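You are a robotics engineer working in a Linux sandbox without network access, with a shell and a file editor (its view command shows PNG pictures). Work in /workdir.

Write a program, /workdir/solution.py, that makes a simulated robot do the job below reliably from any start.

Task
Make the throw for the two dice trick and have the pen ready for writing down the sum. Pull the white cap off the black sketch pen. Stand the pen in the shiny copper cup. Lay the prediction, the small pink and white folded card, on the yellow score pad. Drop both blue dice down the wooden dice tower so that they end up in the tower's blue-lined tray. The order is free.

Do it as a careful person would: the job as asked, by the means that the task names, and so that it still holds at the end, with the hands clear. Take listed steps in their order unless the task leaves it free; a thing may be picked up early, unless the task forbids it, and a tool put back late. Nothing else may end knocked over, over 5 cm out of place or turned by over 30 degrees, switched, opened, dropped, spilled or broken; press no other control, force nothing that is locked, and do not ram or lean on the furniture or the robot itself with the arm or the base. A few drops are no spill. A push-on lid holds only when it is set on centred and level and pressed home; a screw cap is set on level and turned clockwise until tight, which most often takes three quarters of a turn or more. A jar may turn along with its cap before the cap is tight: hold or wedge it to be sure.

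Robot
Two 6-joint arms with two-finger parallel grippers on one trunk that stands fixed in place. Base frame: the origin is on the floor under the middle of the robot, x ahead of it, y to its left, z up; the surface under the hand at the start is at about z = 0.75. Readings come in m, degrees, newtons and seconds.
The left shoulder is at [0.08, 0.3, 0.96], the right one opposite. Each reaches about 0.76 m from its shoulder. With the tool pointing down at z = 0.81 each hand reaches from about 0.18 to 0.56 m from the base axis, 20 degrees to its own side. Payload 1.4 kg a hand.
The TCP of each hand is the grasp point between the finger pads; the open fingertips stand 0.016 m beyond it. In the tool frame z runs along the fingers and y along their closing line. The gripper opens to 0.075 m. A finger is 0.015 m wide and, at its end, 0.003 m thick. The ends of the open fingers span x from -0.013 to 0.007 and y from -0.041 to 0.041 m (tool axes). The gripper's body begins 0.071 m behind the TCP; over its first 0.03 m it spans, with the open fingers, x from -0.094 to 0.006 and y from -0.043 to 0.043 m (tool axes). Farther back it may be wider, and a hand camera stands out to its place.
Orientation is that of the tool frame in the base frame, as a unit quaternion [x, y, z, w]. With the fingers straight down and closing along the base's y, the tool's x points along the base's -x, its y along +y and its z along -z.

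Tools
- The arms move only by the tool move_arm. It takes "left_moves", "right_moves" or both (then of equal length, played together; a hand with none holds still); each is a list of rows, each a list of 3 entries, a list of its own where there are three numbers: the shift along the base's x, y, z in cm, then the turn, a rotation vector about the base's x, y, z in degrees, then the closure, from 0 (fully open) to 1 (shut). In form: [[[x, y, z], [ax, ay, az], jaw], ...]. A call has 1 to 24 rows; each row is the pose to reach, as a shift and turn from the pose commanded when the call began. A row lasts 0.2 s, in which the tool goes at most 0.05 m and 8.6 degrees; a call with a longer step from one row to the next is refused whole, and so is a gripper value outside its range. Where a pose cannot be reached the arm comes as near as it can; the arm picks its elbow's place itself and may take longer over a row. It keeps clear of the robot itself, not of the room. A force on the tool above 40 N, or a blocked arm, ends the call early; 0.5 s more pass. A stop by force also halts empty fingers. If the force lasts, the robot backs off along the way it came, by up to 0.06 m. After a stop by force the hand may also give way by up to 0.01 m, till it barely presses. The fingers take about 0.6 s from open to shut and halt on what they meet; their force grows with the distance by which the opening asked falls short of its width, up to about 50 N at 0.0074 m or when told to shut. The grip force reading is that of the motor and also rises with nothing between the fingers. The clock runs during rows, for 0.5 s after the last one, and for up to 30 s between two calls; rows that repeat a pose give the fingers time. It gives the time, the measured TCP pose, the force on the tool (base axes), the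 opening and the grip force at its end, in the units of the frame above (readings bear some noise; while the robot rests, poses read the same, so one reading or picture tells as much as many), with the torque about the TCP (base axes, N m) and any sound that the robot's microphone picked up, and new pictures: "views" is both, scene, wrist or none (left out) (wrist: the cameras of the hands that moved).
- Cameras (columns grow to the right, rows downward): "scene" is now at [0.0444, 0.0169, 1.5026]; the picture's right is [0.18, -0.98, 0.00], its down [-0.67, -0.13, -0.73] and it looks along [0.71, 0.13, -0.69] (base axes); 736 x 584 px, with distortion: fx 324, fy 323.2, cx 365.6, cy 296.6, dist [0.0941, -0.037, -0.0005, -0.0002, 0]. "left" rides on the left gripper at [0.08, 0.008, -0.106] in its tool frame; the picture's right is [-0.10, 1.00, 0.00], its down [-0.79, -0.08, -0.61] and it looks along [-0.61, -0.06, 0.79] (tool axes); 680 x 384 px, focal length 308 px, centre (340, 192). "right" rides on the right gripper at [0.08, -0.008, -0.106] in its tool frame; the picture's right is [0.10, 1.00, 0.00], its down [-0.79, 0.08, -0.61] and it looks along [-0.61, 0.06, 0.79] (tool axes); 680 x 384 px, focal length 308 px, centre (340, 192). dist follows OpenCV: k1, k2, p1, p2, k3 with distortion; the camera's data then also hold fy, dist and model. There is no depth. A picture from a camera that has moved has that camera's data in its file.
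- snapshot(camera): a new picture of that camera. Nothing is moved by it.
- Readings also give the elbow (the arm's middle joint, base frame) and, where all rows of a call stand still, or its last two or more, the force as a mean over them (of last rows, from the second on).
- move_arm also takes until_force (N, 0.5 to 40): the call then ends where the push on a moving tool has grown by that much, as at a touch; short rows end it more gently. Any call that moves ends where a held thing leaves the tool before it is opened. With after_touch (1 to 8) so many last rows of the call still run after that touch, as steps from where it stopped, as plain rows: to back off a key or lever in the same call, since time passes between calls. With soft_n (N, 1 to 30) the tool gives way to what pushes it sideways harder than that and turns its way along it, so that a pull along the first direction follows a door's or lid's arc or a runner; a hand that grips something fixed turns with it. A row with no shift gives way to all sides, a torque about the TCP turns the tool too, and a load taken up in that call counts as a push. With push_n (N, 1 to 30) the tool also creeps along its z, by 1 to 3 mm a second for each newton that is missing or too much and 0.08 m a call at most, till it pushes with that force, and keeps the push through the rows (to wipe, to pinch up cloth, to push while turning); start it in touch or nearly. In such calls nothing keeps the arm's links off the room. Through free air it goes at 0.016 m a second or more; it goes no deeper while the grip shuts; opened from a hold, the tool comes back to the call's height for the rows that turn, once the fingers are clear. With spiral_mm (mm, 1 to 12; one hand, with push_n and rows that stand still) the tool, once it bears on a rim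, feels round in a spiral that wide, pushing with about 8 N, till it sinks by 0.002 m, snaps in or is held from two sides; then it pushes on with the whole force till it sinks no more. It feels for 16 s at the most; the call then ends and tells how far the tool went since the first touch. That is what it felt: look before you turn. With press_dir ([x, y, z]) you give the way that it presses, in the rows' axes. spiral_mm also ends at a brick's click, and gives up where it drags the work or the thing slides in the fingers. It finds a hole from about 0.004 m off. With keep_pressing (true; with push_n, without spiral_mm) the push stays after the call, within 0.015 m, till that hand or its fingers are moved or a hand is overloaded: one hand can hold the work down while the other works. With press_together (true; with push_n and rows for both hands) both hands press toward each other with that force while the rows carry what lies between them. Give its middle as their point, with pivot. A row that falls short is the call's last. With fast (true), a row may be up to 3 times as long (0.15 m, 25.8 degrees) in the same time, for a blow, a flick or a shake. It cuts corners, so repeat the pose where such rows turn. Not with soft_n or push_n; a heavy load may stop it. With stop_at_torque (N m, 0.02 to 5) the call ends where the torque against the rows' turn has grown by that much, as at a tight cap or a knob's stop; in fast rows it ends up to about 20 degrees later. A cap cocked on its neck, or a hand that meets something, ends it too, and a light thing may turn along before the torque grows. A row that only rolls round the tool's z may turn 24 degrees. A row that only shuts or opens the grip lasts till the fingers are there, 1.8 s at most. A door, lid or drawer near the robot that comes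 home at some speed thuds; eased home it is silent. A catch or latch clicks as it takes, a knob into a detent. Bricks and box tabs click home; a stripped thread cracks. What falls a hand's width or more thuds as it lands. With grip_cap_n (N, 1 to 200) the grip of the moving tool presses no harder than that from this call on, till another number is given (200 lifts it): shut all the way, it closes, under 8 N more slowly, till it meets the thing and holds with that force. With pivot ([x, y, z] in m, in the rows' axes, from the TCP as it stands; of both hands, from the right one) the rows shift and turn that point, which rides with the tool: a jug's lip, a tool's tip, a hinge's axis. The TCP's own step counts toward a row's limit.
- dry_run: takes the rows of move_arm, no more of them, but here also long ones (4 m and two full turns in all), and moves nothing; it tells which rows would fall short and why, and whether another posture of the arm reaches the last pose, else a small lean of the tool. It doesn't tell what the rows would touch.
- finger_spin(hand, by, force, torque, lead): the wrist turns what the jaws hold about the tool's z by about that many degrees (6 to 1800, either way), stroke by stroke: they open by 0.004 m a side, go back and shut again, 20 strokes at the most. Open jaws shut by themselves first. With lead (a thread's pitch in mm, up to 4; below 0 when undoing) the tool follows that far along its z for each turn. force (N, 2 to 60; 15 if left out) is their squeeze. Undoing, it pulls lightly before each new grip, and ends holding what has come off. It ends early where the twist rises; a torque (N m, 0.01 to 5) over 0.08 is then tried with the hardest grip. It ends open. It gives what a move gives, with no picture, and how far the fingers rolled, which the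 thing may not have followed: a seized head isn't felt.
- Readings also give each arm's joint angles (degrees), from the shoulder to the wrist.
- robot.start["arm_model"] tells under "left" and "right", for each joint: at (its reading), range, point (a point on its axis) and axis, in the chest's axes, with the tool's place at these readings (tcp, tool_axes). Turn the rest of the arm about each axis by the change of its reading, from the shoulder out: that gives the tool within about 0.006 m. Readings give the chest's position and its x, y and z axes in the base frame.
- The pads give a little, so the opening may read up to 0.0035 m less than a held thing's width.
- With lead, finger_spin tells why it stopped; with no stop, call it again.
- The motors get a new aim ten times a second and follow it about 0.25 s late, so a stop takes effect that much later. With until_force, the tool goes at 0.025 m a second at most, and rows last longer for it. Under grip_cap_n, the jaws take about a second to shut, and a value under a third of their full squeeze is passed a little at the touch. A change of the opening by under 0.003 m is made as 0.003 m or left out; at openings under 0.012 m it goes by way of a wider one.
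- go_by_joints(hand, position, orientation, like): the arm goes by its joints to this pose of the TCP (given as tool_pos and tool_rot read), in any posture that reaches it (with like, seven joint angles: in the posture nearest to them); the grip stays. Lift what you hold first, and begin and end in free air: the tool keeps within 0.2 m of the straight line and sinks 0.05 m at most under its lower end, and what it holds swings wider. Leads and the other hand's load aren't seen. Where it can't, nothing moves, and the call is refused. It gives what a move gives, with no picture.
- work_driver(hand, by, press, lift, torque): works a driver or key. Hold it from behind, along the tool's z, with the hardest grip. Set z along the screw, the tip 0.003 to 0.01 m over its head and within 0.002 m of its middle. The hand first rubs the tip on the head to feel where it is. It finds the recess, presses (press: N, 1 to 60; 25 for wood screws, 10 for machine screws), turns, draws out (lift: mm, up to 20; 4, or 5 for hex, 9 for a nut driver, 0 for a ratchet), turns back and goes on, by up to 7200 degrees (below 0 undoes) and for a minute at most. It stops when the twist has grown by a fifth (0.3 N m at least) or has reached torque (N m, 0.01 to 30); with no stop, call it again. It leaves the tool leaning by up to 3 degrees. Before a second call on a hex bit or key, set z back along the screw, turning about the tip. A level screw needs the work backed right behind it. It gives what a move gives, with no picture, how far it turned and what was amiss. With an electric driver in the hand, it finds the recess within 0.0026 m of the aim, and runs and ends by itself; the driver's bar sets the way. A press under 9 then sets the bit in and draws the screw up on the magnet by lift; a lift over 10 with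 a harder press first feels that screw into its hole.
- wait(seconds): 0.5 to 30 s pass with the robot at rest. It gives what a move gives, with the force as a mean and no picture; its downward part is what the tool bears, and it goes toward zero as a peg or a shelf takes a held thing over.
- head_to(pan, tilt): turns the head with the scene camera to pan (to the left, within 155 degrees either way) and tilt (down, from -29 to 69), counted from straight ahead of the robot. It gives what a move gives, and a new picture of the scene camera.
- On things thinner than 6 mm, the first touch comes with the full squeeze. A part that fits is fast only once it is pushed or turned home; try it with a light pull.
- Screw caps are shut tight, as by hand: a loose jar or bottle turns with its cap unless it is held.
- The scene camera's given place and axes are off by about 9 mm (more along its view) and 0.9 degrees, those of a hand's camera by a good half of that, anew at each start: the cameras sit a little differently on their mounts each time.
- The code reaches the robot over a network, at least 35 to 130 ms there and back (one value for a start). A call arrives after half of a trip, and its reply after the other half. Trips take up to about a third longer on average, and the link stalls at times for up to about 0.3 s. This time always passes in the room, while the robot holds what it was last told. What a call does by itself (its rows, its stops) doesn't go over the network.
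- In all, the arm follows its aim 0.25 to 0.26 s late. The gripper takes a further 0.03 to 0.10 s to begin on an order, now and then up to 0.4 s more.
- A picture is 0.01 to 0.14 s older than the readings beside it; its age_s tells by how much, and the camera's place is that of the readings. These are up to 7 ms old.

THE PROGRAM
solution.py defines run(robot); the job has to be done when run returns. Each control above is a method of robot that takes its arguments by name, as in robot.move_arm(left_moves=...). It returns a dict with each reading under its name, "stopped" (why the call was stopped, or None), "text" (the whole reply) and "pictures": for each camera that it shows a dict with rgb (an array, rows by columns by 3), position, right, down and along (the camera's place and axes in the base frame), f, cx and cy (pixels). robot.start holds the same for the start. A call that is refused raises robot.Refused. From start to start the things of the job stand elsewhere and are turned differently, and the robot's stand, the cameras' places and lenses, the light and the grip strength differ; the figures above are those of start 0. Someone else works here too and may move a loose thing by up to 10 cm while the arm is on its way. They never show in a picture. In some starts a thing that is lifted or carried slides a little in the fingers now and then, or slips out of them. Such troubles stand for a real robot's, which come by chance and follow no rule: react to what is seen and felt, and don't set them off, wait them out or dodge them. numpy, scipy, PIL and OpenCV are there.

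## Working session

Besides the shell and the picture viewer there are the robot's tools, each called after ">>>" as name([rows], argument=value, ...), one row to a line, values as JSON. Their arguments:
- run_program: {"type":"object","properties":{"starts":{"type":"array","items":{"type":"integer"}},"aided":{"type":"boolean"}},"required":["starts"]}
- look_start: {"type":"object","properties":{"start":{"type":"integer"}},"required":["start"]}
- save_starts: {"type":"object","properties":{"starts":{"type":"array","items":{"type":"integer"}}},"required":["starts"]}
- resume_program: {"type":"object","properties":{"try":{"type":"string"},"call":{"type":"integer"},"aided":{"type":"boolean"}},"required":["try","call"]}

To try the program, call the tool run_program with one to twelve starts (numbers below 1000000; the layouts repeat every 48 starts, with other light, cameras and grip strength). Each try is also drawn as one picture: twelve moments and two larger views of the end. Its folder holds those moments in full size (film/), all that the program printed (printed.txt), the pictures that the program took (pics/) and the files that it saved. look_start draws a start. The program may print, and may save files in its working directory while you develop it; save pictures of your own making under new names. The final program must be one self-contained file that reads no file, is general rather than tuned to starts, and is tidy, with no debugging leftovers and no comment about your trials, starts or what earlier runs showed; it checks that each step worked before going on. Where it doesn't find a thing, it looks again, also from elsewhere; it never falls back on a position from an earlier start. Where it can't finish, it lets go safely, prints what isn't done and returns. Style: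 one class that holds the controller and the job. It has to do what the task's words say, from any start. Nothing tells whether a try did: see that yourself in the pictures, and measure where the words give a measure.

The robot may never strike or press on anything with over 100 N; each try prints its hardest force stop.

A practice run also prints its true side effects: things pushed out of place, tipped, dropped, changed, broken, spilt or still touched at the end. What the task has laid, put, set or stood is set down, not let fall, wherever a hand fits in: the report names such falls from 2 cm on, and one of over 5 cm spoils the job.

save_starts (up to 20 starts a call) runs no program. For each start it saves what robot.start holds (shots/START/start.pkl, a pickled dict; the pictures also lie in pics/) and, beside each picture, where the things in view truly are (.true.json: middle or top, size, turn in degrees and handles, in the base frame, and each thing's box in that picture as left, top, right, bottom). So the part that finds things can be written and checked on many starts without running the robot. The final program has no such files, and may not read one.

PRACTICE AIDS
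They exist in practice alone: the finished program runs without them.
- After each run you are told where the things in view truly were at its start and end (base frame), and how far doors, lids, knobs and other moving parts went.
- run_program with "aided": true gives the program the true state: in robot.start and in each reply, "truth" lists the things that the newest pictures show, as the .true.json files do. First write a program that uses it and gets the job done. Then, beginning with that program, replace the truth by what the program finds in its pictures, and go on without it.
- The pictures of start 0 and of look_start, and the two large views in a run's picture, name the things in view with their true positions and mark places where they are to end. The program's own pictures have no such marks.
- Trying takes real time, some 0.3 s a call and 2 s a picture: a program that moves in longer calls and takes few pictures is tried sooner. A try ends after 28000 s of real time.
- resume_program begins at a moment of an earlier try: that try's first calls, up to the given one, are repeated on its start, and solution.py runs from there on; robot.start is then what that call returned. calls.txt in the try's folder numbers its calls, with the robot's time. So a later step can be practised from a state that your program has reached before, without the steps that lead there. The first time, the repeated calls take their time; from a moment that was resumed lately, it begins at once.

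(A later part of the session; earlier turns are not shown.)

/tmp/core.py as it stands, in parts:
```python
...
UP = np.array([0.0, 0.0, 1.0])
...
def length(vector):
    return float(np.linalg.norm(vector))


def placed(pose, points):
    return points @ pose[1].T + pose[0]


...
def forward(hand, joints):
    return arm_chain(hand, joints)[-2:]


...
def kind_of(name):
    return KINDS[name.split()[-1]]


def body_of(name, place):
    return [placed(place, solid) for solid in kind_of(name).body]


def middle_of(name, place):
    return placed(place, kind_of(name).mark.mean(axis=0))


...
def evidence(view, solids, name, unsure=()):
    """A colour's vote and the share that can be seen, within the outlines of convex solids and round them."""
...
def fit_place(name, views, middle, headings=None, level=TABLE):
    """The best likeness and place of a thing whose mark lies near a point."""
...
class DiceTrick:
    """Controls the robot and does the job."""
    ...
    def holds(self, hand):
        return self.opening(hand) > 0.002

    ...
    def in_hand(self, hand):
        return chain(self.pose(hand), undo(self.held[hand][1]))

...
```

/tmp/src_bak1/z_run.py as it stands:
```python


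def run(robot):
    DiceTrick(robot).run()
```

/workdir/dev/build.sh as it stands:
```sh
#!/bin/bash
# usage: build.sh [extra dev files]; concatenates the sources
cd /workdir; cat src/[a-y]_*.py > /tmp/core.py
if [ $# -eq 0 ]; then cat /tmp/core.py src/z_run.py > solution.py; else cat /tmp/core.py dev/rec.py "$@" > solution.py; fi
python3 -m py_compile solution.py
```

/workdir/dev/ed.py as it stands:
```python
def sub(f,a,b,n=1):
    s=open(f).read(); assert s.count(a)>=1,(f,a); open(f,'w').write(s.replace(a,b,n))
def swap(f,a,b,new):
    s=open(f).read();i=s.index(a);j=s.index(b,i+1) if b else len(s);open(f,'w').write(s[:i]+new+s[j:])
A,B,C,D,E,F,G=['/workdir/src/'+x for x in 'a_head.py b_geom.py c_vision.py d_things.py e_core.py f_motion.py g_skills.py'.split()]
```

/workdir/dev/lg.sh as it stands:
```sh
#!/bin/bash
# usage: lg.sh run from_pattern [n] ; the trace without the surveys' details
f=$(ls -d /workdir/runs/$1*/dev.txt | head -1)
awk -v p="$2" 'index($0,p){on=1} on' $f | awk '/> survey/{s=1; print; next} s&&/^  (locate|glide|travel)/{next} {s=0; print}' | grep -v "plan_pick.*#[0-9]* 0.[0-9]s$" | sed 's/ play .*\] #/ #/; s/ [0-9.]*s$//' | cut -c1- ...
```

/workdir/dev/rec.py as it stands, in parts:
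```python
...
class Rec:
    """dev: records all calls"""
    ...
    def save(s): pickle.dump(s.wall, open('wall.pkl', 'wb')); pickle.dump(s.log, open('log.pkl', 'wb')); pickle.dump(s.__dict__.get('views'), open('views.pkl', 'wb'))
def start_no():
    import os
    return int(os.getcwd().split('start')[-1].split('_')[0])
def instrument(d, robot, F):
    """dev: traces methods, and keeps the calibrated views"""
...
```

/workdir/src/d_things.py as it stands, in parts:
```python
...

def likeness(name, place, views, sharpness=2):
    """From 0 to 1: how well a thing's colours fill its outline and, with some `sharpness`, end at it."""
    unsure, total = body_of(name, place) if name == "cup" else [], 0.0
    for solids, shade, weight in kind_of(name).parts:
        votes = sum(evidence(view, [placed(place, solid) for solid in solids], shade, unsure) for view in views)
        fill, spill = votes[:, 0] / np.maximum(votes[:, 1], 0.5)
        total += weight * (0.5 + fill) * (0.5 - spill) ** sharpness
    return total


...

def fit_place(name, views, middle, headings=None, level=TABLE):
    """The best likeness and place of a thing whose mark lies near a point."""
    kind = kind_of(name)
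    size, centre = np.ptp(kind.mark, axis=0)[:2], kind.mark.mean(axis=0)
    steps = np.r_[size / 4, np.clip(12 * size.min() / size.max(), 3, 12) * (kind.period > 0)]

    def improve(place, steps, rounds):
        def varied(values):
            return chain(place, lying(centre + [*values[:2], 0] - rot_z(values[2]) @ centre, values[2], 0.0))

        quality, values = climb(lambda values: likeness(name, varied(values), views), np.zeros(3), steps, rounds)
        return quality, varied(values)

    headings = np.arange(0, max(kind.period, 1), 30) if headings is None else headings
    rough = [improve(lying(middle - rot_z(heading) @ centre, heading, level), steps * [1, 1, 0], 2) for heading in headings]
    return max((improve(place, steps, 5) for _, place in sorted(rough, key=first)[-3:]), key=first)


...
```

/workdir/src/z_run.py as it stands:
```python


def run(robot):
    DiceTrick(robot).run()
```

>>> run_program(starts=[193,243,293,342,200,249,298,347])

```text
start 193: the program ran to its end; ended at 240 s after 86 calls; force stops 0; side effects: none; picture: runs/027_start193/film.png
truly, at the start (base frame, m): black sketch pen middle [0.395, 0.044, 0.755], turned -85.0 degrees; copper cup top [0.523, 0.268, 0.754], turned 41.0 degrees; folded card middle [0.425, 0.218, 0.75], turned -178.0 degrees; score pad middle [0.648, 0.022, 0.754], turned -123.0 degrees; blue die middle [0.395, -0.07, 0.759], turned 75.0 degrees; dice tower middle [0.677, -0.336, 0.865], turned 23.0 degrees; blue die middle [0.715, -0.148, 0.759], turned -17.0 degrees; folded card leaf middle [0.425, 0.225, 0.764], turned to 0.3 degrees (shut -50.0, open 120.0); conjuring cup middle [0.523, 0.268, 0.79], turned 41.0 degrees; pen cap middle [0.39, 0.101, 0.755], turned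 -85.0 degrees; dice drawer middle [0.479, 0.5, 0.643], slid to 0.0 (shut 0.0, open 0.3); white die middle [0.585, 0.595, 0.758], turned -40.0 degrees; paper drawer middle [0.479, -0.6, 0.643], slid to 0.0 (shut 0.0, open 0.3); dice tray middle [0.395, 0.685, 0.769], turned -88.0 degrees; white die middle [0.615, 0.65, 0.758], turned -110.0 degrees
truly, at the end (base frame, m): black sketch pen middle [0.395, 0.044, 0.755], turned -85.0 degrees; copper cup top [0.523, 0.268, 0.754], turned 41.0 degrees; folded card middle [0.641, 0.021, 0.758], turned 178.0 degrees; score pad middle [0.648, 0.022, 0.754], turned -123.0 degrees; blue die middle [0.395, -0.07, 0.759], turned 75.0 degrees; dice tower middle [0.677, -0.336, 0.865], turned 23.0 degrees; blue die middle [0.715, -0.148, 0.759], turned -17.0 degrees; dice tray middle [0.395, 0.685, 0.769], turned -88.0 degrees; paper drawer middle [0.479, -0.6, 0.643], slid to 0.0 (shut 0.0, open 0.3); white die middle [0.55, 0.65, 0.758], turned -78.0 degrees
truly, parts that move: folded card leaf turns from -50 (shut) to 120 (open) degrees: 0.3 at the start, -1.3 to 1.3 on the way, -0 at the end; dice drawer slides from 0 (shut) to 300 (open) mm: 0 at the start, 0 to 0 on the way, 0 at the end; paper drawer slides from 0 (shut) to 300 (open) mm: 0 at the start, 0 to 0 on the way, 0 at the end; card box tongue turns from 0 (shut) to 95 (open) degrees: -7 at the start, -7 to -7 on the way, -7 at the end; card box flap turns from 0 (shut) to 90 (open) degrees: 37 at the start, 37 to 37 on the way, 37 at the end
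lean -15
Setback: the card has been moved
Setback: the card has been moved
Setback: the card has been moved
Setback: the card has been moved
Done: the card on the pad

start 243: the program ran to its end; ended at 172 s after 69 calls; force stops 0; side effects: none; picture: runs/027_start243/film.png
truly, at the start (base frame, m): black sketch pen middle [0.395, 0.094, 0.755], turned -85.0 degrees; folded card middle [0.53, 0.216, 0.75], turned -170.0 degrees; score pad middle [0.664, 0.194, 0.754], turned 114.0 degrees; blue die middle [0.427, -0.042, 0.759], turned -93.0 degrees; dice tower middle [0.546, -0.247, 0.865], turned -133.0 degrees; blue die middle [0.56, 0.069, 0.759], turned -114.0 degrees; conjuring cup middle [0.444, 0.274, 0.79], turned -100.0 degrees; folded card leaf middle [0.529, 0.223, 0.764], turned to 0.3 degrees (shut -50.0, open 120.0); pen cap middle [0.39, 0.151, 0.755], turned -85.0 degrees; paper drawer middle [0.479, -0.55, 0.643], slid to 0.0 (shut 0.0, open 0.3); dice drawer middle [0.479, 0.55, 0.643], slid to 0.0 (shut 0.0, open 0.3); white die middle [0.585, 0.645, 0.758], turned -40.0 degrees
truly, at the end (base frame, m): black sketch pen middle [0.395, 0.094, 0.755], turned -85.0 degrees; folded card middle [0.677, 0.22, 0.758], turned -3.0 degrees; score pad middle [0.664, 0.194, 0.754], turned 114.0 degrees; blue die middle [0.427, -0.042, 0.759], turned -93.0 degrees; dice tower middle [0.546, -0.247, 0.865], turned -133.0 degrees; blue die middle [0.56, 0.069, 0.759], turned -114.0 degrees; dice tray middle [0.395, 0.735, 0.769], turned -88.0 degrees; conjuring cup middle [0.444, 0.274, 0.79], turned -100.0 degrees
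truly, parts that move: folded card leaf turns from -50 (shut) to 120 (open) degrees: 0.3 at the start, 0.3 to 3.9 on the way, 0.6 at the end; paper drawer slides from 0 (shut) to 300 (open) mm: 0 at the start, 0 to 0 on the way, 0 at the end; dice drawer slides from 0 (shut) to 300 (open) mm: 0 at the start, 0 to 0 on the way, 0 at the end; card box tongue turns from 0 (shut) to 95 (open) degrees: -7 at the start, -7 to -7 on the way, -7 at the end; card box flap turns from 0 (shut) to 90 (open) degrees: 37 at the start, 37 to 37 on the way, 37 at the end
lean 15
Done: the card on the pad

start 293: the program ran to its end; ended at 114 s after 46 calls; force stops 0; side effects: none; picture: runs/027_start293/film.png
truly, at the start (base frame, m): black sketch pen middle [0.395, 0.044, 0.755], turned -85.0 degrees; folded card middle [0.49, 0.09, 0.75], turned -155.0 degrees; score pad middle [0.635, 0.203, 0.754], turned 90.0 degrees; blue die middle [0.458, -0.056, 0.759], turned 126.0 degrees; dice tower middle [0.601, -0.247, 0.865], turned -107.0 degrees; blue die middle [0.653, -0.044, 0.759], turned -161.0 degrees; conjuring cup middle [0.389, 0.186, 0.79], turned 121.0 degrees; pen cap middle [0.39, 0.101, 0.755], turned -85.0 degrees; folded card leaf middle [0.487, 0.096, 0.764], turned to 0.3 degrees (shut -50.0, open 120.0); dice drawer middle [0.479, 0.5, 0.643], slid to 0.0 (shut 0.0, open 0.3); white die middle [0.585, 0.595, 0.758], turned -40.0 degrees; paper drawer middle [0.479, -0.6, 0.643], slid to 0.0 (shut 0.0, open 0.3); dice tray middle [0.395, 0.685, 0.769], turned -88.0 degrees; white die middle [0.615, 0.65, 0.758], turned -110.0 degrees
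truly, at the end (base frame, m): black sketch pen middle [0.395, 0.044, 0.755], turned -85.0 degrees; folded card middle [0.647, 0.202, 0.758], turned 87.0 degrees; score pad middle [0.635, 0.203, 0.754], turned 90.0 degrees; blue die middle [0.458, -0.056, 0.759], turned 126.0 degrees; dice tower middle [0.601, -0.247, 0.865], turned -107.0 degrees; blue die middle [0.653, -0.044, 0.759], turned -161.0 degrees; dice tray middle [0.395, 0.685, 0.769], turned -88.0 degrees; white die middle [0.55, 0.65, 0.758], turned -78.0 degrees; dice drawer middle [0.479, 0.5, 0.643], slid to 0.0 (shut 0.0, open 0.3)
truly, parts that move: folded card leaf turns from -50 (shut) to 120 (open) degrees: 0.3 at the start, -8.9 to 1.6 on the way, 0.6 at the end; dice drawer slides from 0 (shut) to 300 (open) mm: 0 at the start, 0 to 0 on the way, 0 at the end; paper drawer slides from 0 (shut) to 300 (open) mm: 0 at the start, 0 to 0 on the way, 0 at the end; card box tongue turns from 0 (shut) to 95 (open) degrees: -7 at the start, -7 to -7 on the way, -7 at the end; card box flap turns from 0 (shut) to 90 (open) degrees: 37 at the start, 37 to 37 on the way, 37 at the end; number nine tile turns from 0 (shut) to 118 (open) degrees: -0 at the start, -0 to -0 on the way, -0 at the end
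lean -28
Done: the card on the pad

start 342: the program ran to its end; ended at 106 s after 44 calls; force stops 0; side effects: none; picture: runs/027_start342/film.png
truly, at the start (base frame, m): black sketch pen middle [0.345, 0.094, 0.755], turned -85.0 degrees; copper cup top [0.372, 0.309, 0.754], turned 179.0 degrees; folded card middle [0.454, 0.382, 0.75], turned -36.0 degrees; score pad middle [0.616, 0.179, 0.754], turned -93.0 degrees; blue die middle [0.366, -0.062, 0.759], turned -11.0 degrees; dice tower middle [0.602, -0.287, 0.865], turned 19.0 degrees; blue die middle [0.499, 0.021, 0.759], turned 2.0 degrees; conjuring cup middle [0.372, 0.309, 0.79], turned 179.0 degrees; folded card leaf middle [0.45, 0.376, 0.764], turned to 0.3 degrees (shut -50.0, open 120.0); pen cap middle [0.34, 0.151, 0.755], turned -85.0 degrees; dice drawer middle [0.429, 0.55, 0.643], slid to 0.0 (shut 0.0, open 0.3); paper drawer middle [0.429, -0.55, 0.643], slid to 0.0 (shut 0.0, open 0.3); white die middle [0.535, 0.645, 0.758], turned -40.0 degrees; card box right tab middle [0.774, -0.256, 0.76], turned to 80.0 degrees (shut 90.0, open 95.0); card box tongue middle [0.794, -0.236, 0.769], turned to -7.0 degrees (shut 0.0, open 95.0); card box flap middle [0.793, -0.235, 0.758], turned to 37.0 degrees (shut 0.0, open 90.0)
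truly, at the end (base frame, m): black sketch pen middle [0.345, 0.094, 0.755], turned -85.0 degrees; folded card middle [0.629, 0.175, 0.758], turned -107.0 degrees; score pad middle [0.616, 0.179, 0.754], turned -93.0 degrees; blue die middle [0.366, -0.062, 0.759], turned -11.0 degrees; dice tower middle [0.602, -0.287, 0.865], turned 19.0 degrees; blue die middle [0.499, 0.021, 0.759], turned 2.0 degrees; dice tray middle [0.345, 0.735, 0.769], turned -88.0 degrees; conjuring cup middle [0.372, 0.309, 0.79], turned 179.0 degrees; paper drawer middle [0.429, -0.55, 0.643], slid to 0.0 (shut 0.0, open 0.3); dice drawer middle [0.429, 0.55, 0.643], slid to 0.0 (shut 0.0, open 0.3); white die middle [0.5, 0.7, 0.758], turned -78.0 degrees; coin middle [0.46, -0.8, 0.751], turned -90.0 degrees; coin middle [0.485, -0.772, 0.751], turned -10.0 degrees; white die middle [0.535, 0.645, 0.758], turned -40.0 degrees
truly, parts that move: folded card leaf turns from -50 (shut) to 120 (open) degrees: 0.3 at the start, -10.2 to 3.4 on the way, 0.1 at the end; dice drawer slides from 0 (shut) to 300 (open) mm: 0 at the start, 0 to 0 on the way, 0 at the end; paper drawer slides from 0 (shut) to 300 (open) mm: 0 at the start, 0 to 0 on the way, 0 at the end; card box right tab turns from 90 (shut) to 95 (open) degrees: 80 at the start, 80 to 80 on the way, 80 at the end; card box tongue turns from 0 (shut) to 95 (open) degrees: -7 at the start, -7 to -7 on the way, -7 at the end; card box flap turns from 0 (shut) to 90 (open) degrees: 37 at the start, 37 to 37 on the way, 37 at the end
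lean 28
Done: the card on the pad

start 200: the program ran to its end; ended at 114 s after 46 calls; force stops 0; side effects: none; picture: runs/027_start200/film.png
truly, at the start (base frame, m): black sketch pen middle [0.395, 0.094, 0.755], turned -85.0 degrees; copper cup top [0.367, 0.293, 0.754], turned 163.0 degrees; folded card middle [0.511, 0.355, 0.75], turned -120.0 degrees; score pad middle [0.644, 0.109, 0.754], turned 100.0 degrees; blue die middle [0.519, -0.091, 0.759], turned -17.0 degrees; dice tower middle [0.672, -0.285, 0.865], turned -179.0 degrees; blue die middle [0.565, -0.002, 0.759], turned -133.0 degrees; conjuring cup middle [0.367, 0.293, 0.79], turned 163.0 degrees; folded card leaf middle [0.505, 0.358, 0.764], turned to 0.3 degrees (shut -50.0, open 120.0); pen cap middle [0.39, 0.151, 0.755], turned -85.0 degrees; paper drawer middle [0.479, -0.55, 0.643], slid to 0.0 (shut 0.0, open 0.3); dice drawer middle [0.479, 0.55, 0.643], slid to 0.0 (shut 0.0, open 0.3); white die middle [0.585, 0.645, 0.758], turned -40.0 degrees
truly, at the end (base frame, m): black sketch pen middle [0.395, 0.094, 0.755], turned -85.0 degrees; folded card middle [0.65, 0.108, 0.758], turned 102.0 degrees; score pad middle [0.644, 0.109, 0.754], turned 100.0 degrees; blue die middle [0.519, -0.091, 0.759], turned -17.0 degrees; dice tower middle [0.672, -0.285, 0.865], turned -179.0 degrees; blue die middle [0.565, -0.002, 0.759], turned -133.0 degrees; dice tray middle [0.395, 0.735, 0.769], turned -88.0 degrees; conjuring cup middle [0.367, 0.293, 0.79], turned 163.0 degrees; dice drawer middle [0.479, 0.55, 0.643], slid to 0.0 (shut 0.0, open 0.3); paper drawer middle [0.479, -0.55, 0.643], slid to 0.0 (shut 0.0, open 0.3)
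truly, parts that move: folded card leaf turns from -50 (shut) to 120 (open) degrees: 0.3 at the start, -3.8 to 1.3 on the way, 0.1 at the end; paper drawer slides from 0 (shut) to 300 (open) mm: 0 at the start, 0 to 0 on the way, 0 at the end; dice drawer slides from 0 (shut) to 300 (open) mm: 0 at the start, 0 to 0 on the way, 0 at the end; card box tongue turns from 0 (shut) to 95 (open) degrees: -7 at the start, -7 to -7 on the way, -7 at the end; card box flap turns from 0 (shut) to 90 (open) degrees: 37 at the start, 37 to 37 on the way, 37 at the end
lean -15
Done: the card on the pad

start 249: the program ran to its end; ended at 118 s after 48 calls; force stops 0; side effects: none; picture: runs/027_start249/film.png
truly, at the start (base frame, m): black sketch pen middle [0.345, 0.144, 0.755], turned -85.0 degrees; folded card middle [0.457, 0.293, 0.75], turned -50.0 degrees; score pad middle [0.654, 0.107, 0.754], turned 137.0 degrees; blue die middle [0.459, 0.159, 0.759], turned 101.0 degrees; dice tower middle [0.503, -0.29, 0.865], turned -136.0 degrees; blue die middle [0.502, 0.05, 0.759], turned -105.0 degrees; folded card leaf middle [0.452, 0.289, 0.764], turned to 0.3 degrees (shut -50.0, open 120.0); conjuring cup middle [0.301, 0.359, 0.79], turned 77.0 degrees; pen cap middle [0.34, 0.201, 0.755], turned -85.0 degrees; paper drawer middle [0.429, -0.5, 0.643], slid to 0.0 (shut 0.0, open 0.3)
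truly, at the end (base frame, m): black sketch pen middle [0.345, 0.144, 0.755], turned -85.0 degrees; folded card middle [0.673, 0.132, 0.758], turned -1.0 degrees; score pad middle [0.654, 0.107, 0.754], turned 137.0 degrees; blue die middle [0.459, 0.159, 0.759], turned 101.0 degrees; dice tower middle [0.503, -0.29, 0.865], turned -136.0 degrees; blue die middle [0.502, 0.05, 0.759], turned -105.0 degrees; conjuring cup middle [0.301, 0.359, 0.79], turned 77.0 degrees; dice tray middle [0.345, 0.785, 0.769], turned -88.0 degrees; dice drawer middle [0.429, 0.6, 0.643], slid to 0.0 (shut 0.0, open 0.3); coin middle [0.46, -0.75, 0.751], turned -90.0 degrees; paper drawer middle [0.429, -0.5, 0.643], slid to 0.0 (shut 0.0, open 0.3); coin middle [0.485, -0.722, 0.751], turned -10.0 degrees; white die middle [0.5, 0.75, 0.758], turned -78.0 degrees; pen cap middle [0.34, 0.201, 0.755], turned -85.0 degrees; white die middle [0.535, 0.695, 0.758], turned -40.0 degrees
truly, parts that move: folded card leaf turns from -50 (shut) to 120 (open) degrees: 0.3 at the start, 0.1 to 2.7 on the way, 0.1 at the end; paper drawer slides from 0 (shut) to 300 (open) mm: 0 at the start, 0 to 0 on the way, 0 at the end; dice drawer slides from 0 (shut) to 300 (open) mm: 0 at the start, 0 to 0 on the way, 0 at the end; card box tongue turns from 0 (shut) to 95 (open) degrees: -7 at the start, -7 to -7 on the way, -7 at the end; card box flap turns from 0 (shut) to 90 (open) degrees: 37 at the start, 37 to 37 on the way, 37 at the end; card box right tab turns from 90 (shut) to 95 (open) degrees: 80 at the start, 80 to 80 on the way, 80 at the end; number nine tile turns from 0 (shut) to 118 (open) degrees: -0 at the start, -0 to -0 on the way, -0 at the end; number eight tile turns from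 0 (shut) to 118 (open) degrees: -0 at the start, -0 to -0 on the way, -0 at the end
lean 15
Done: the card on the pad

start 298: the program ran to its end; ended at 220 s after 68 calls; force stops 0; side effects: none; picture: runs/027_start298/film.png
truly, at the start (base frame, m): black sketch pen middle [0.345, 0.094, 0.755], turned -85.0 degrees; folded card middle [0.496, 0.291, 0.75], turned -71.0 degrees; score pad middle [0.538, 0.067, 0.754], turned -72.0 degrees; blue die middle [0.398, -0.063, 0.759], turned -93.0 degrees; dice tower middle [0.513, -0.266, 0.865], turned -128.0 degrees; blue die middle [0.657, 0.02, 0.759], turned 118.0 degrees; conjuring cup middle [0.304, 0.322, 0.79], turned 8.0 degrees; folded card leaf middle [0.489, 0.289, 0.764], turned to 0.3 degrees (shut -50.0, open 120.0); pen cap middle [0.34, 0.151, 0.755], turned -85.0 degrees; dice drawer middle [0.429, 0.55, 0.643], slid to 0.0 (shut 0.0, open 0.3); white die middle [0.535, 0.645, 0.758], turned -40.0 degrees; card box tongue middle [0.794, -0.236, 0.769], turned to -7.0 degrees (shut 0.0, open 95.0); card box flap middle [0.793, -0.235, 0.758], turned to 37.0 degrees (shut 0.0, open 90.0); card box middle [0.824, -0.277, 0.76], turned -144.0 degrees
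truly, at the end (base frame, m): black sketch pen middle [0.345, 0.094, 0.755], turned -85.0 degrees; folded card middle [0.496, 0.291, 0.75], turned -71.0 degrees; score pad middle [0.538, 0.067, 0.754], turned -72.0 degrees; blue die middle [0.398, -0.063, 0.759], turned -93.0 degrees; dice tower middle [0.513, -0.266, 0.865], turned -128.0 degrees; blue die middle [0.657, 0.02, 0.759], turned 118.0 degrees; conjuring cup middle [0.304, 0.322, 0.79], turned 8.0 degrees; dice tray middle [0.345, 0.735, 0.769], turned -88.0 degrees; dice drawer middle [0.429, 0.55, 0.643], slid to 0.0 (shut 0.0, open 0.3); paper drawer middle [0.429, -0.55, 0.643], slid to 0.0 (shut 0.0, open 0.3); white die middle [0.5, 0.7, 0.758], turned -78.0 degrees; white die middle [0.535, 0.645, 0.758], turned -40.0 degrees; coin middle [0.46, -0.8, 0.751], turned -90.0 degrees
truly, parts that move: folded card leaf turns from -50 (shut) to 120 (open) degrees: 0.3 at the start, 0.3 to 0.3 on the way, 0.3 at the end; dice drawer slides from 0 (shut) to 300 (open) mm: 0 at the start, 0 to 0 on the way, 0 at the end; card box tongue turns from 0 (shut) to 95 (open) degrees: -7 at the start, -7 to -7 on the way, -7 at the end; card box flap turns from 0 (shut) to 90 (open) degrees: 37 at the start, 37 to 37 on the way, 37 at the end; paper drawer slides from 0 (shut) to 300 (open) mm: 0 at the start, 0 to 0 on the way, 0 at the end
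lean -28
Setback: no hand can take the card
Setback: the card has been moved
Setback: no hand can take the card
Setback: no hand can take the card
Setback: no hand can take the card
Setback: no hand can take the card
Setback: no hand can take the card
Setback: no hand can take the card
NOT done: the card on the pad

start 347: the program ran to its end; ended at 115 s after 48 calls; force stops 0; side effects: none; picture: runs/027_start347/film.png
truly, at the start (base frame, m): black sketch pen middle [0.345, 0.044, 0.755], turned -85.0 degrees; copper cup top [0.41, 0.1, 0.754], turned 176.0 degrees; folded card middle [0.423, 0.283, 0.75], turned -63.0 degrees; score pad middle [0.651, 0.063, 0.754], turned -142.0 degrees; blue die middle [0.364, -0.079, 0.759], turned 113.0 degrees; dice tower middle [0.543, -0.385, 0.865], turned 133.0 degrees; blue die middle [0.585, -0.125, 0.759], turned -180.0 degrees; folded card leaf middle [0.416, 0.28, 0.764], turned to 0.3 degrees (shut -50.0, open 120.0); conjuring cup middle [0.41, 0.1, 0.79], turned 176.0 degrees; pen cap middle [0.34, 0.101, 0.755], turned -85.0 degrees; dice drawer middle [0.429, 0.5, 0.643], slid to 0.0 (shut 0.0, open 0.3); white die middle [0.535, 0.595, 0.758], turned -40.0 degrees; white die middle [0.5, 0.65, 0.758], turned -78.0 degrees; card box right tab middle [0.774, -0.306, 0.76], turned to 80.0 degrees (shut 90.0, open 95.0); dice tray middle [0.345, 0.685, 0.769], turned -88.0 degrees; white die middle [0.565, 0.65, 0.758], turned -110.0 degrees
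truly, at the end (base frame, m): black sketch pen middle [0.345, 0.044, 0.755], turned -85.0 degrees; folded card middle [0.665, 0.058, 0.758], turned -94.0 degrees; score pad middle [0.651, 0.063, 0.754], turned -142.0 degrees; blue die middle [0.364, -0.079, 0.759], turned 113.0 degrees; dice tower middle [0.543, -0.385, 0.865], turned 133.0 degrees; blue die middle [0.585, -0.125, 0.759], turned -180.0 degrees; dice tray middle [0.345, 0.685, 0.769], turned -88.0 degrees; white die middle [0.5, 0.65, 0.758], turned -78.0 degrees; paper drawer middle [0.429, -0.6, 0.643], slid to 0.0 (shut 0.0, open 0.3); dice drawer middle [0.429, 0.5, 0.643], slid to 0.0 (shut 0.0, open 0.3); white die middle [0.535, 0.595, 0.758], turned -40.0 degrees
truly, parts that move: folded card leaf turns from -50 (shut) to 120 (open) degrees: 0.3 at the start, -13.9 to 1.9 on the way, 1.3 at the end; dice drawer slides from 0 (shut) to 300 (open) mm: 0 at the start, 0 to 0 on the way, 0 at the end; card box right tab turns from 90 (shut) to 95 (open) degrees: 80 at the start, 80 to 80 on the way, 80 at the end; card box tongue turns from 0 (shut) to 95 (open) degrees: -7 at the start, -7 to -7 on the way, -7 at the end; card box flap turns from 0 (shut) to 90 (open) degrees: 37 at the start, 37 to 37 on the way, 37 at the end; paper drawer slides from 0 (shut) to 300 (open) mm: 0 at the start, 0 to 0 on the way, 0 at the end; number nine tile turns from 0 (shut) to 118 (open) degrees: -0 at the start, -0 to -0 on the way, -0 at the end
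lean 28
Done: the card on the pad
```

```bash
cd /workdir; dev/lg.sh 027_start193 "> lay_card" 45; echo; dev/lg.sh 027_start243 "> lay_card" 70 | grep -v "hand_view\|glide"
```

```text
 > lay_card  #17
  > need pad card #17
  > inspect card #17
   travel left [377, 213, 900]h-13t0 ->  err [0.1, -1.8, 0.6] F [-1.4, 1.3, 0.2] #17
   hand_view left True -> view18 #18
   locate card [view18,view19]  -> True [413, 216, 750]h-178 q=0.91 #19
  > pick_up card [14] left [6, 2, 25]h-180t44 #20
   grip left 0.048 -> 0.0479  #20
   travel left [407, 214, 825]h2t44 ->  err [-1.7, 0.6, -0.7] F [2.9, -1.1, -0.9] #21
   hand_view left True -> view22 #22
   locate cup [view22,view23] -> True [458, 254, 750]h0 q=0.51 #23
   locate card [view22,view23] [0] -> True [411, 216, 750]h-178 q=0.85 #23
TROUBLE the card has been moved #23
 > clear_up  #24
 > survey  #25
 > lay_card  #27
  > need pad card #27
  > inspect card #27
   travel left [376, 213, 901]h-14t0 ->  err [0.0, -1.7, 0.4] F [-3.5, 1.7, -0.6] #27
   hand_view left True -> view28 #28
   locate card [view28,view29]  -> True [412, 216, 750]h-178 q=0.91 #29
  > pick_up card [14] left [6, 2, 25]h-180t44 #30
   grip left 0.048 -> 0.0479  #30
   travel left [406, 213, 825]h2t44 ->  err [-1.2, 0.4, -0.1] F [2.8, -0.7, -1.7] #31
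   hand_view left True -> view32 #32
   locate cup [view32,view33] -> True [454, 252, 750]h0 q=0.51 #33
   locate card [view32,view33] [0] -> True [411, 216, 750]h-178 q=0.86 #33
TROUBLE the card has been moved #33
 > clear_up  #34
 > survey  #35
 > lay_card  #37
  > need pad card #37
  > inspect card #37
   travel left [376, 213, 901]h-14t0 ->  err [0.2, -1.6, -0.0] F [-7.2, 2.8, -3.0] #37
   hand_view left True -> view38 #38
   locate card [view38,view39]  -> True [411, 216, 750]h-178 q=0.91 #39
  > pick_up card [14] left [6, 2, 25]h-180t44 #40
   grip left 0.048 -> 0.0479  #40
   travel left [405, 213, 825]h2t44 ->  err [-1.9, 0.2, -0.8] F [2.3, -1.3, -1.2] #41
   hand_view left True -> view42 #42
   locate cup [view42,view43] -> True [451, 250, 750]h0 q=0.50 #43
   locate card [view42,view43] [0] -> True [411, 216, 750]h-178 q=0.85 #43
TROUBLE the card has been moved #43
 > clear_up  #44
 > survey  #45

 > lay_card  #17
  > need pad card #17
  > inspect card #17
   travel left [430, 225, 930]h-10t15 ->  err [1.0, -0.1, -1.6] F [-6.6, 2.4, -2.4] #17
   locate card [view18,view19]  -> True [532, 218, 750]h-168 q=0.89 #19
  > shift card [14]   #20
   > pick_up card [14] left [-1, -3, 25]h-180t15 #20
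    grip left 0.048 -> 0.048  #20
    travel left [532, 220, 825]h12t15 ->  err [2.6, -0.4, 2.6] F [8.1, -0.4, 0.9] #21
    locate card [view22,view23] [0] -> True [531, 219, 750]h-169 q=0.88 #23
    locate card [view26,view27] [0] -> True [531, 219, 750]h-170 q=0.89 #27
    > close_on left card [532, 222, 775]h11t15 #28
     grip left 0 -> 0.008  #29
   > set_down left [12] #31
    travel left [351, -21, 826]h45t15 ->  err [0.8, 0.5, -0.4] F [2.7, -1.5, -1.1] #31
    > release left [351, -21, 776]h45t15 #34
     grip left 0.048 -> 0.048  #35
 > survey  #37
 > lay_card  #39
  > need pad card #39
  > inspect card #39
   travel right [339, -33, 878]h16t0 ->  err [1.3, 1.8, -0.6] F [-3.1, -3.2, -0.8] #39
   locate card [view40,view41]  -> True [365, -34, 750]h-134 q=0.91 #41
  > pick_up card [14] left [-6, -2, 25]h0t44 #42
   grip left 0.048 -> 0.048  #42
   travel left [368, -28, 825]h-134t44 ->  err [-0.7, -0.6, -0.1] F [0.2, -0.1, 1.9] #45
   locate card [view46,view47] [0] -> True [364, -33, 750]h-136 q=0.82 #47
   locate card [view50,view51] [0] -> True [365, -33, 750]h-136 q=0.67 #51
   > close_on left card [367, -28, 775]h-136t44 #52
    grip left 0 -> 0.0086  #53
  > bring_to left pad  #55
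   travel left [678, 204, 835]h0t44 ->  err [0.8, -1.8, 1.6] F [-2.1, 0.8, 0.3] #56
   locate pad [view57,view58] [0] -> True [679, 204, 750]h114 q=0.91 #58
   locate pad [view63,view64] [0] -> True [682, 205, 750]h114 q=0.93 #64
  > release left [673, 201, 785]h0t44 #65
   grip left 0.048 -> 0.0486  #66
 > survey  #68
 share_covered view69 -> 0.2545  #69
```

```bash
cd /workdir; python3 dev/v.py 027_start193 22 22:copper 23::cup:1 23:copper:cup:1; grep -n "locate cup" runs/027_start193/dev.txt
```

```text
5:  locate cup [view4] -> True [507, 264, 750]h0 q=0.76 #4 0.1s
21:  locate cup [view16] -> True [505, 263, 750]h0 q=0.76 #16 0.2s
38:   locate cup [view22,view23] -> True [458, 254, 750]h0 q=0.51 #23 0.2s
44:  locate cup [view26] -> True [503, 264, 750]h0 q=0.76 #26 0.1s
61:   locate cup [view32,view33] -> True [454, 252, 750]h0 q=0.51 #33 0.2s
67:  locate cup [view36] -> True [503, 263, 750]h0 q=0.76 #36 0.1s
84:   locate cup [view42,view43] -> True [451, 250, 750]h0 q=0.50 #43 0.2s
90:  locate cup [view46] -> True [502, 263, 750]h0 q=0.76 #46 0.2s
107:   locate cup [view52,view53] -> True [453, 251, 750]h0 q=0.50 #53 0.2s
113:  locate cup [view56] -> True [502, 263, 750]h0 q=0.76 #56 0.1s
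130:   locate cup [view64,view65] -> False [502, 263, 750]h0 q=0.12 #65 0.2s
154:  locate cup [view86] -> True [503, 265, 750]h0 q=0.76 #86 0.1s
```

View /workdir/view/a.png

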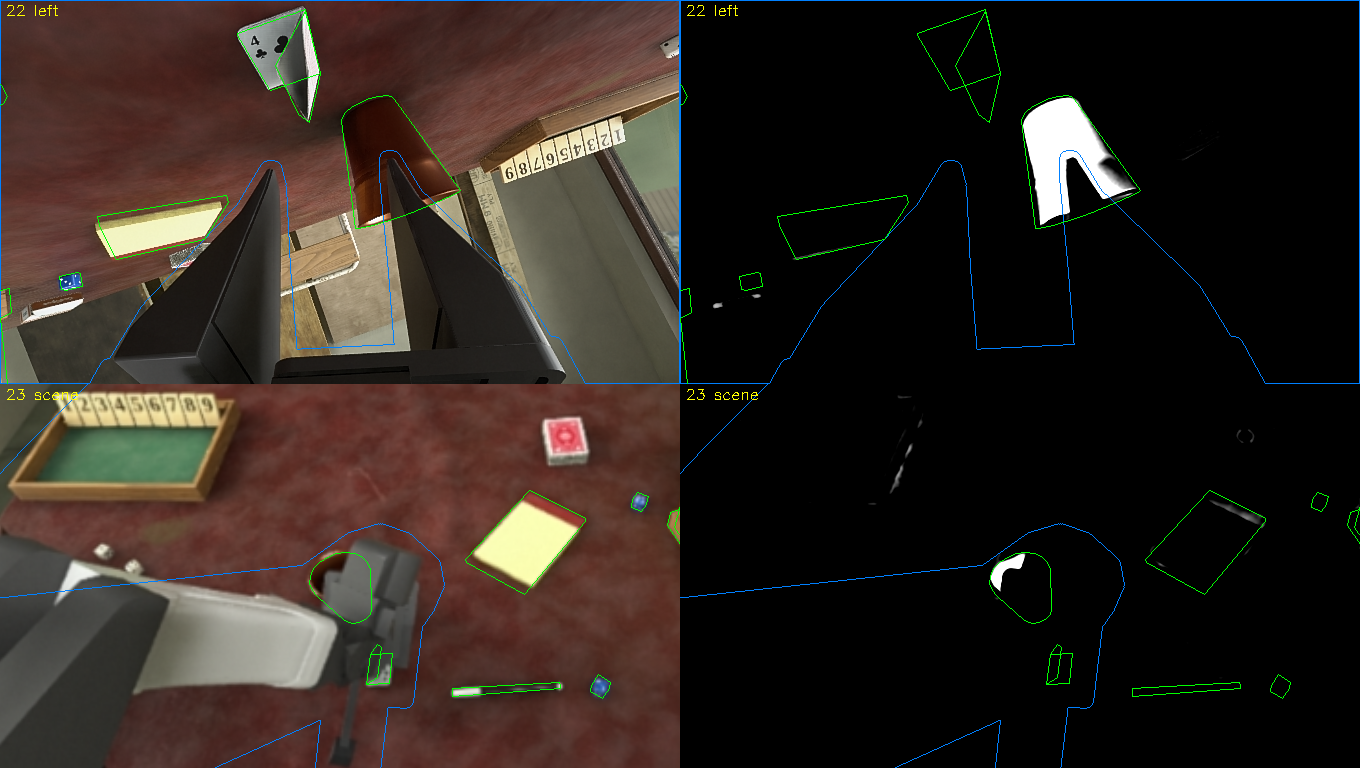

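```bash
cd /workdir; python3 - <<'E'
exec(open('dev/ed.py').read())
swap(D,'def likeness(','def fit_place(','''def telling_views(name, place, views):
    """The cup is known by its mouth, which has to be seen from above."""
    lines = [view["at"] - middle_of(name, place) for view in views] if name == "cup" else [UP] * len(views)
    return [view for view, line in zip(views, lines) if line[2] > 0.4 * length(line)]


def likeness(name, place, views, sharpness=2):
    """From 0 to 1: how well a thing's colours fill its outline and, with some `sharpness`, end at it."""
    unsure, total = body_of(name, place) if name == "cup" else [], 0.0
    for solids, shade, weight in kind_of(name).parts:
        votes = np.zeros((2, 2))
        for view in telling_views(name, place, views):
            votes += evidence(view, [placed(place, solid) for solid in solids], shade, unsure)
        fill, spill = votes[:, 0] / np.maximum(votes[:, 1], 0.5)
        total += weight * (0.5 + fill) * (0.5 - spill) ** sharpness
    return total


def share_seen(name, place, views):
    shares = [evidence(view, body_of(name, place), "gain")[0, 1] for view in telling_views(name, place, views)]
    return max(shares, default=0.0)


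''')
E
dev/build.sh; cat > /tmp/t.py <<'E'
exec(open('/workdir/dev/v.py').read().split("if __name__")[0])
import glob
# elevation of hand views when the cup is the target
for run in sorted(glob.glob('/workdir/runs/02[0-4]*/views.pkl')):
    V=pickle.load(open(run,'rb'))
    if not V: continue
    out=[]
    for v in V:
        if v['cam']=='left' and 'left' in v['held'] and v['held']['left'][0]=='barrel' and 'cup' in v['places']:
            l=v['at']-middle_of('cup',v['places']['cup']);out.append(round(l[2]/length(l),2))
    if out: print(run.split('/')[-2],out,end='; ')
E
python3 /tmp/t.py; ls runs | tail -60 | tr '\n' ' '; grep -h "locate" runs/02[0-7]*/dev.txt | grep -v "view[0-9]*\] ->" | grep -v "\] \[0\] ->\|\]  ->" | head -40
```

```text
020_start16001 [np.float64(1.0), np.float64(1.0)]; 020_start203635 [np.float64(1.0), np.float64(1.0)]; 020_start24824 [np.float64(1.0), np.float64(1.0)]; 020_start3710 [np.float64(1.0), np.float64(1.0)]; 020_start432058 [np.float64(1.0), np.float64(1.0)]; 020_start4849 [np.float64(1.0), np.float64(1.0)]; 020_start720015 [np.float64(1.0), np.float64(1.0)]; 020_start96150 [np.float64(1.0), np.float64(1.0)]; 013_start9 014_start3 015_start3 016_start1 016_start4 017_start0 017_start13 017_start18 017_start52 018_start0 018_start13 018_start18 018_start52 019_start11 019_start12 019_start16 019_start2 019_start3 019_start53 019_start57 019_start7 020_start16001 020_start203635 020_start24824 020_start3710 020_start432058 020_start4849 020_start720015 020_start96150 021_start105 021_start13 021_start154 021_start203635 021_start291 021_start60 022_start105 022_start53 023_start0 023_start101 023_start105 023_start3 023_start53 023_start57 024_start10 024_start12 024_start53 024_start57 025_start149 025_start153 025_start58 025_start60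 026_start53 027_start193 027_start200 027_start243 027_start249 027_start293 027_start298 027_start342 027_start347 
```

```bash
cd /workdir; cat > dev/exp13.py <<'E'
CASES = [('die', 'travel', 'dice'), ('card', 'travel', 'card on'), ('pen', 'travel', 'pen'), ('cap', 'travel', 'pen'),
         ('barrel', 'travel', 'pen'), ('card', 'lift', 'card on'), ('pen', 'lift', 'pen'), ('card', 'travel', 'card on')]
def run(robot):
    robot = Rec(robot); LOGF = open('dev.txt', 'w')
    thing, phase, part = CASES[start_no() // 48 % 8]
    d = DiceTrick(robot); instrument(d, robot, LOGF)
    d.parts = {k: v for k, v in d.parts.items() if part in k}
    send = d.send; state = {'done': False}; rng = np.random.default_rng(start_no())
    def slipping(hand, aims, **o):
        far = length(forward(hand, aims[-1])[0] - forward(hand, d.aim[hand])[0])
        if (not state['done'] and hand in d.held and d.held[hand][0].endswith(thing) and d.closure[hand] == 1
                and (far > 0.11 or (thing in ('pen', 'cap') and len(aims) > 7 and d.holds(hand) and not d.capped == (thing == 'cap') and 'cross' in [f.name for f in traceback.extract_stack()]) if phase == 'travel' else far > 0.03)):
            state['done'] = True
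            k = max(2, int(len(aims) * rng.uniform(0.25, 0.7)))
            send(hand, aims[:k]); print('slip', thing, phase, d.in_hand(hand)[0].round(3))
            d.closure[hand] = 0.6; send(hand, [d.aim[hand]] * 2); d.closure[hand] = 1.0; send(hand, [d.aim[hand]] * 2)
            return 'injected slip'
        return send(hand, aims, **o)
    d.send = slipping
    try:
        d.run()
    except Exception:
        LOGF.write(traceback.format_exc()); print(traceback.format_exc()[-300:])
    finally:
        robot.save(); LOGF.close()
E
dev/build.sh dev/exp13.py; python3 -c "
print([384*2+48*k+s for k,s in zip(range(8),(2,4,7,11,12,14,15,17))])"
```

```text
[770, 820, 871, 923, 972, 1022, 1071, 1121]
```

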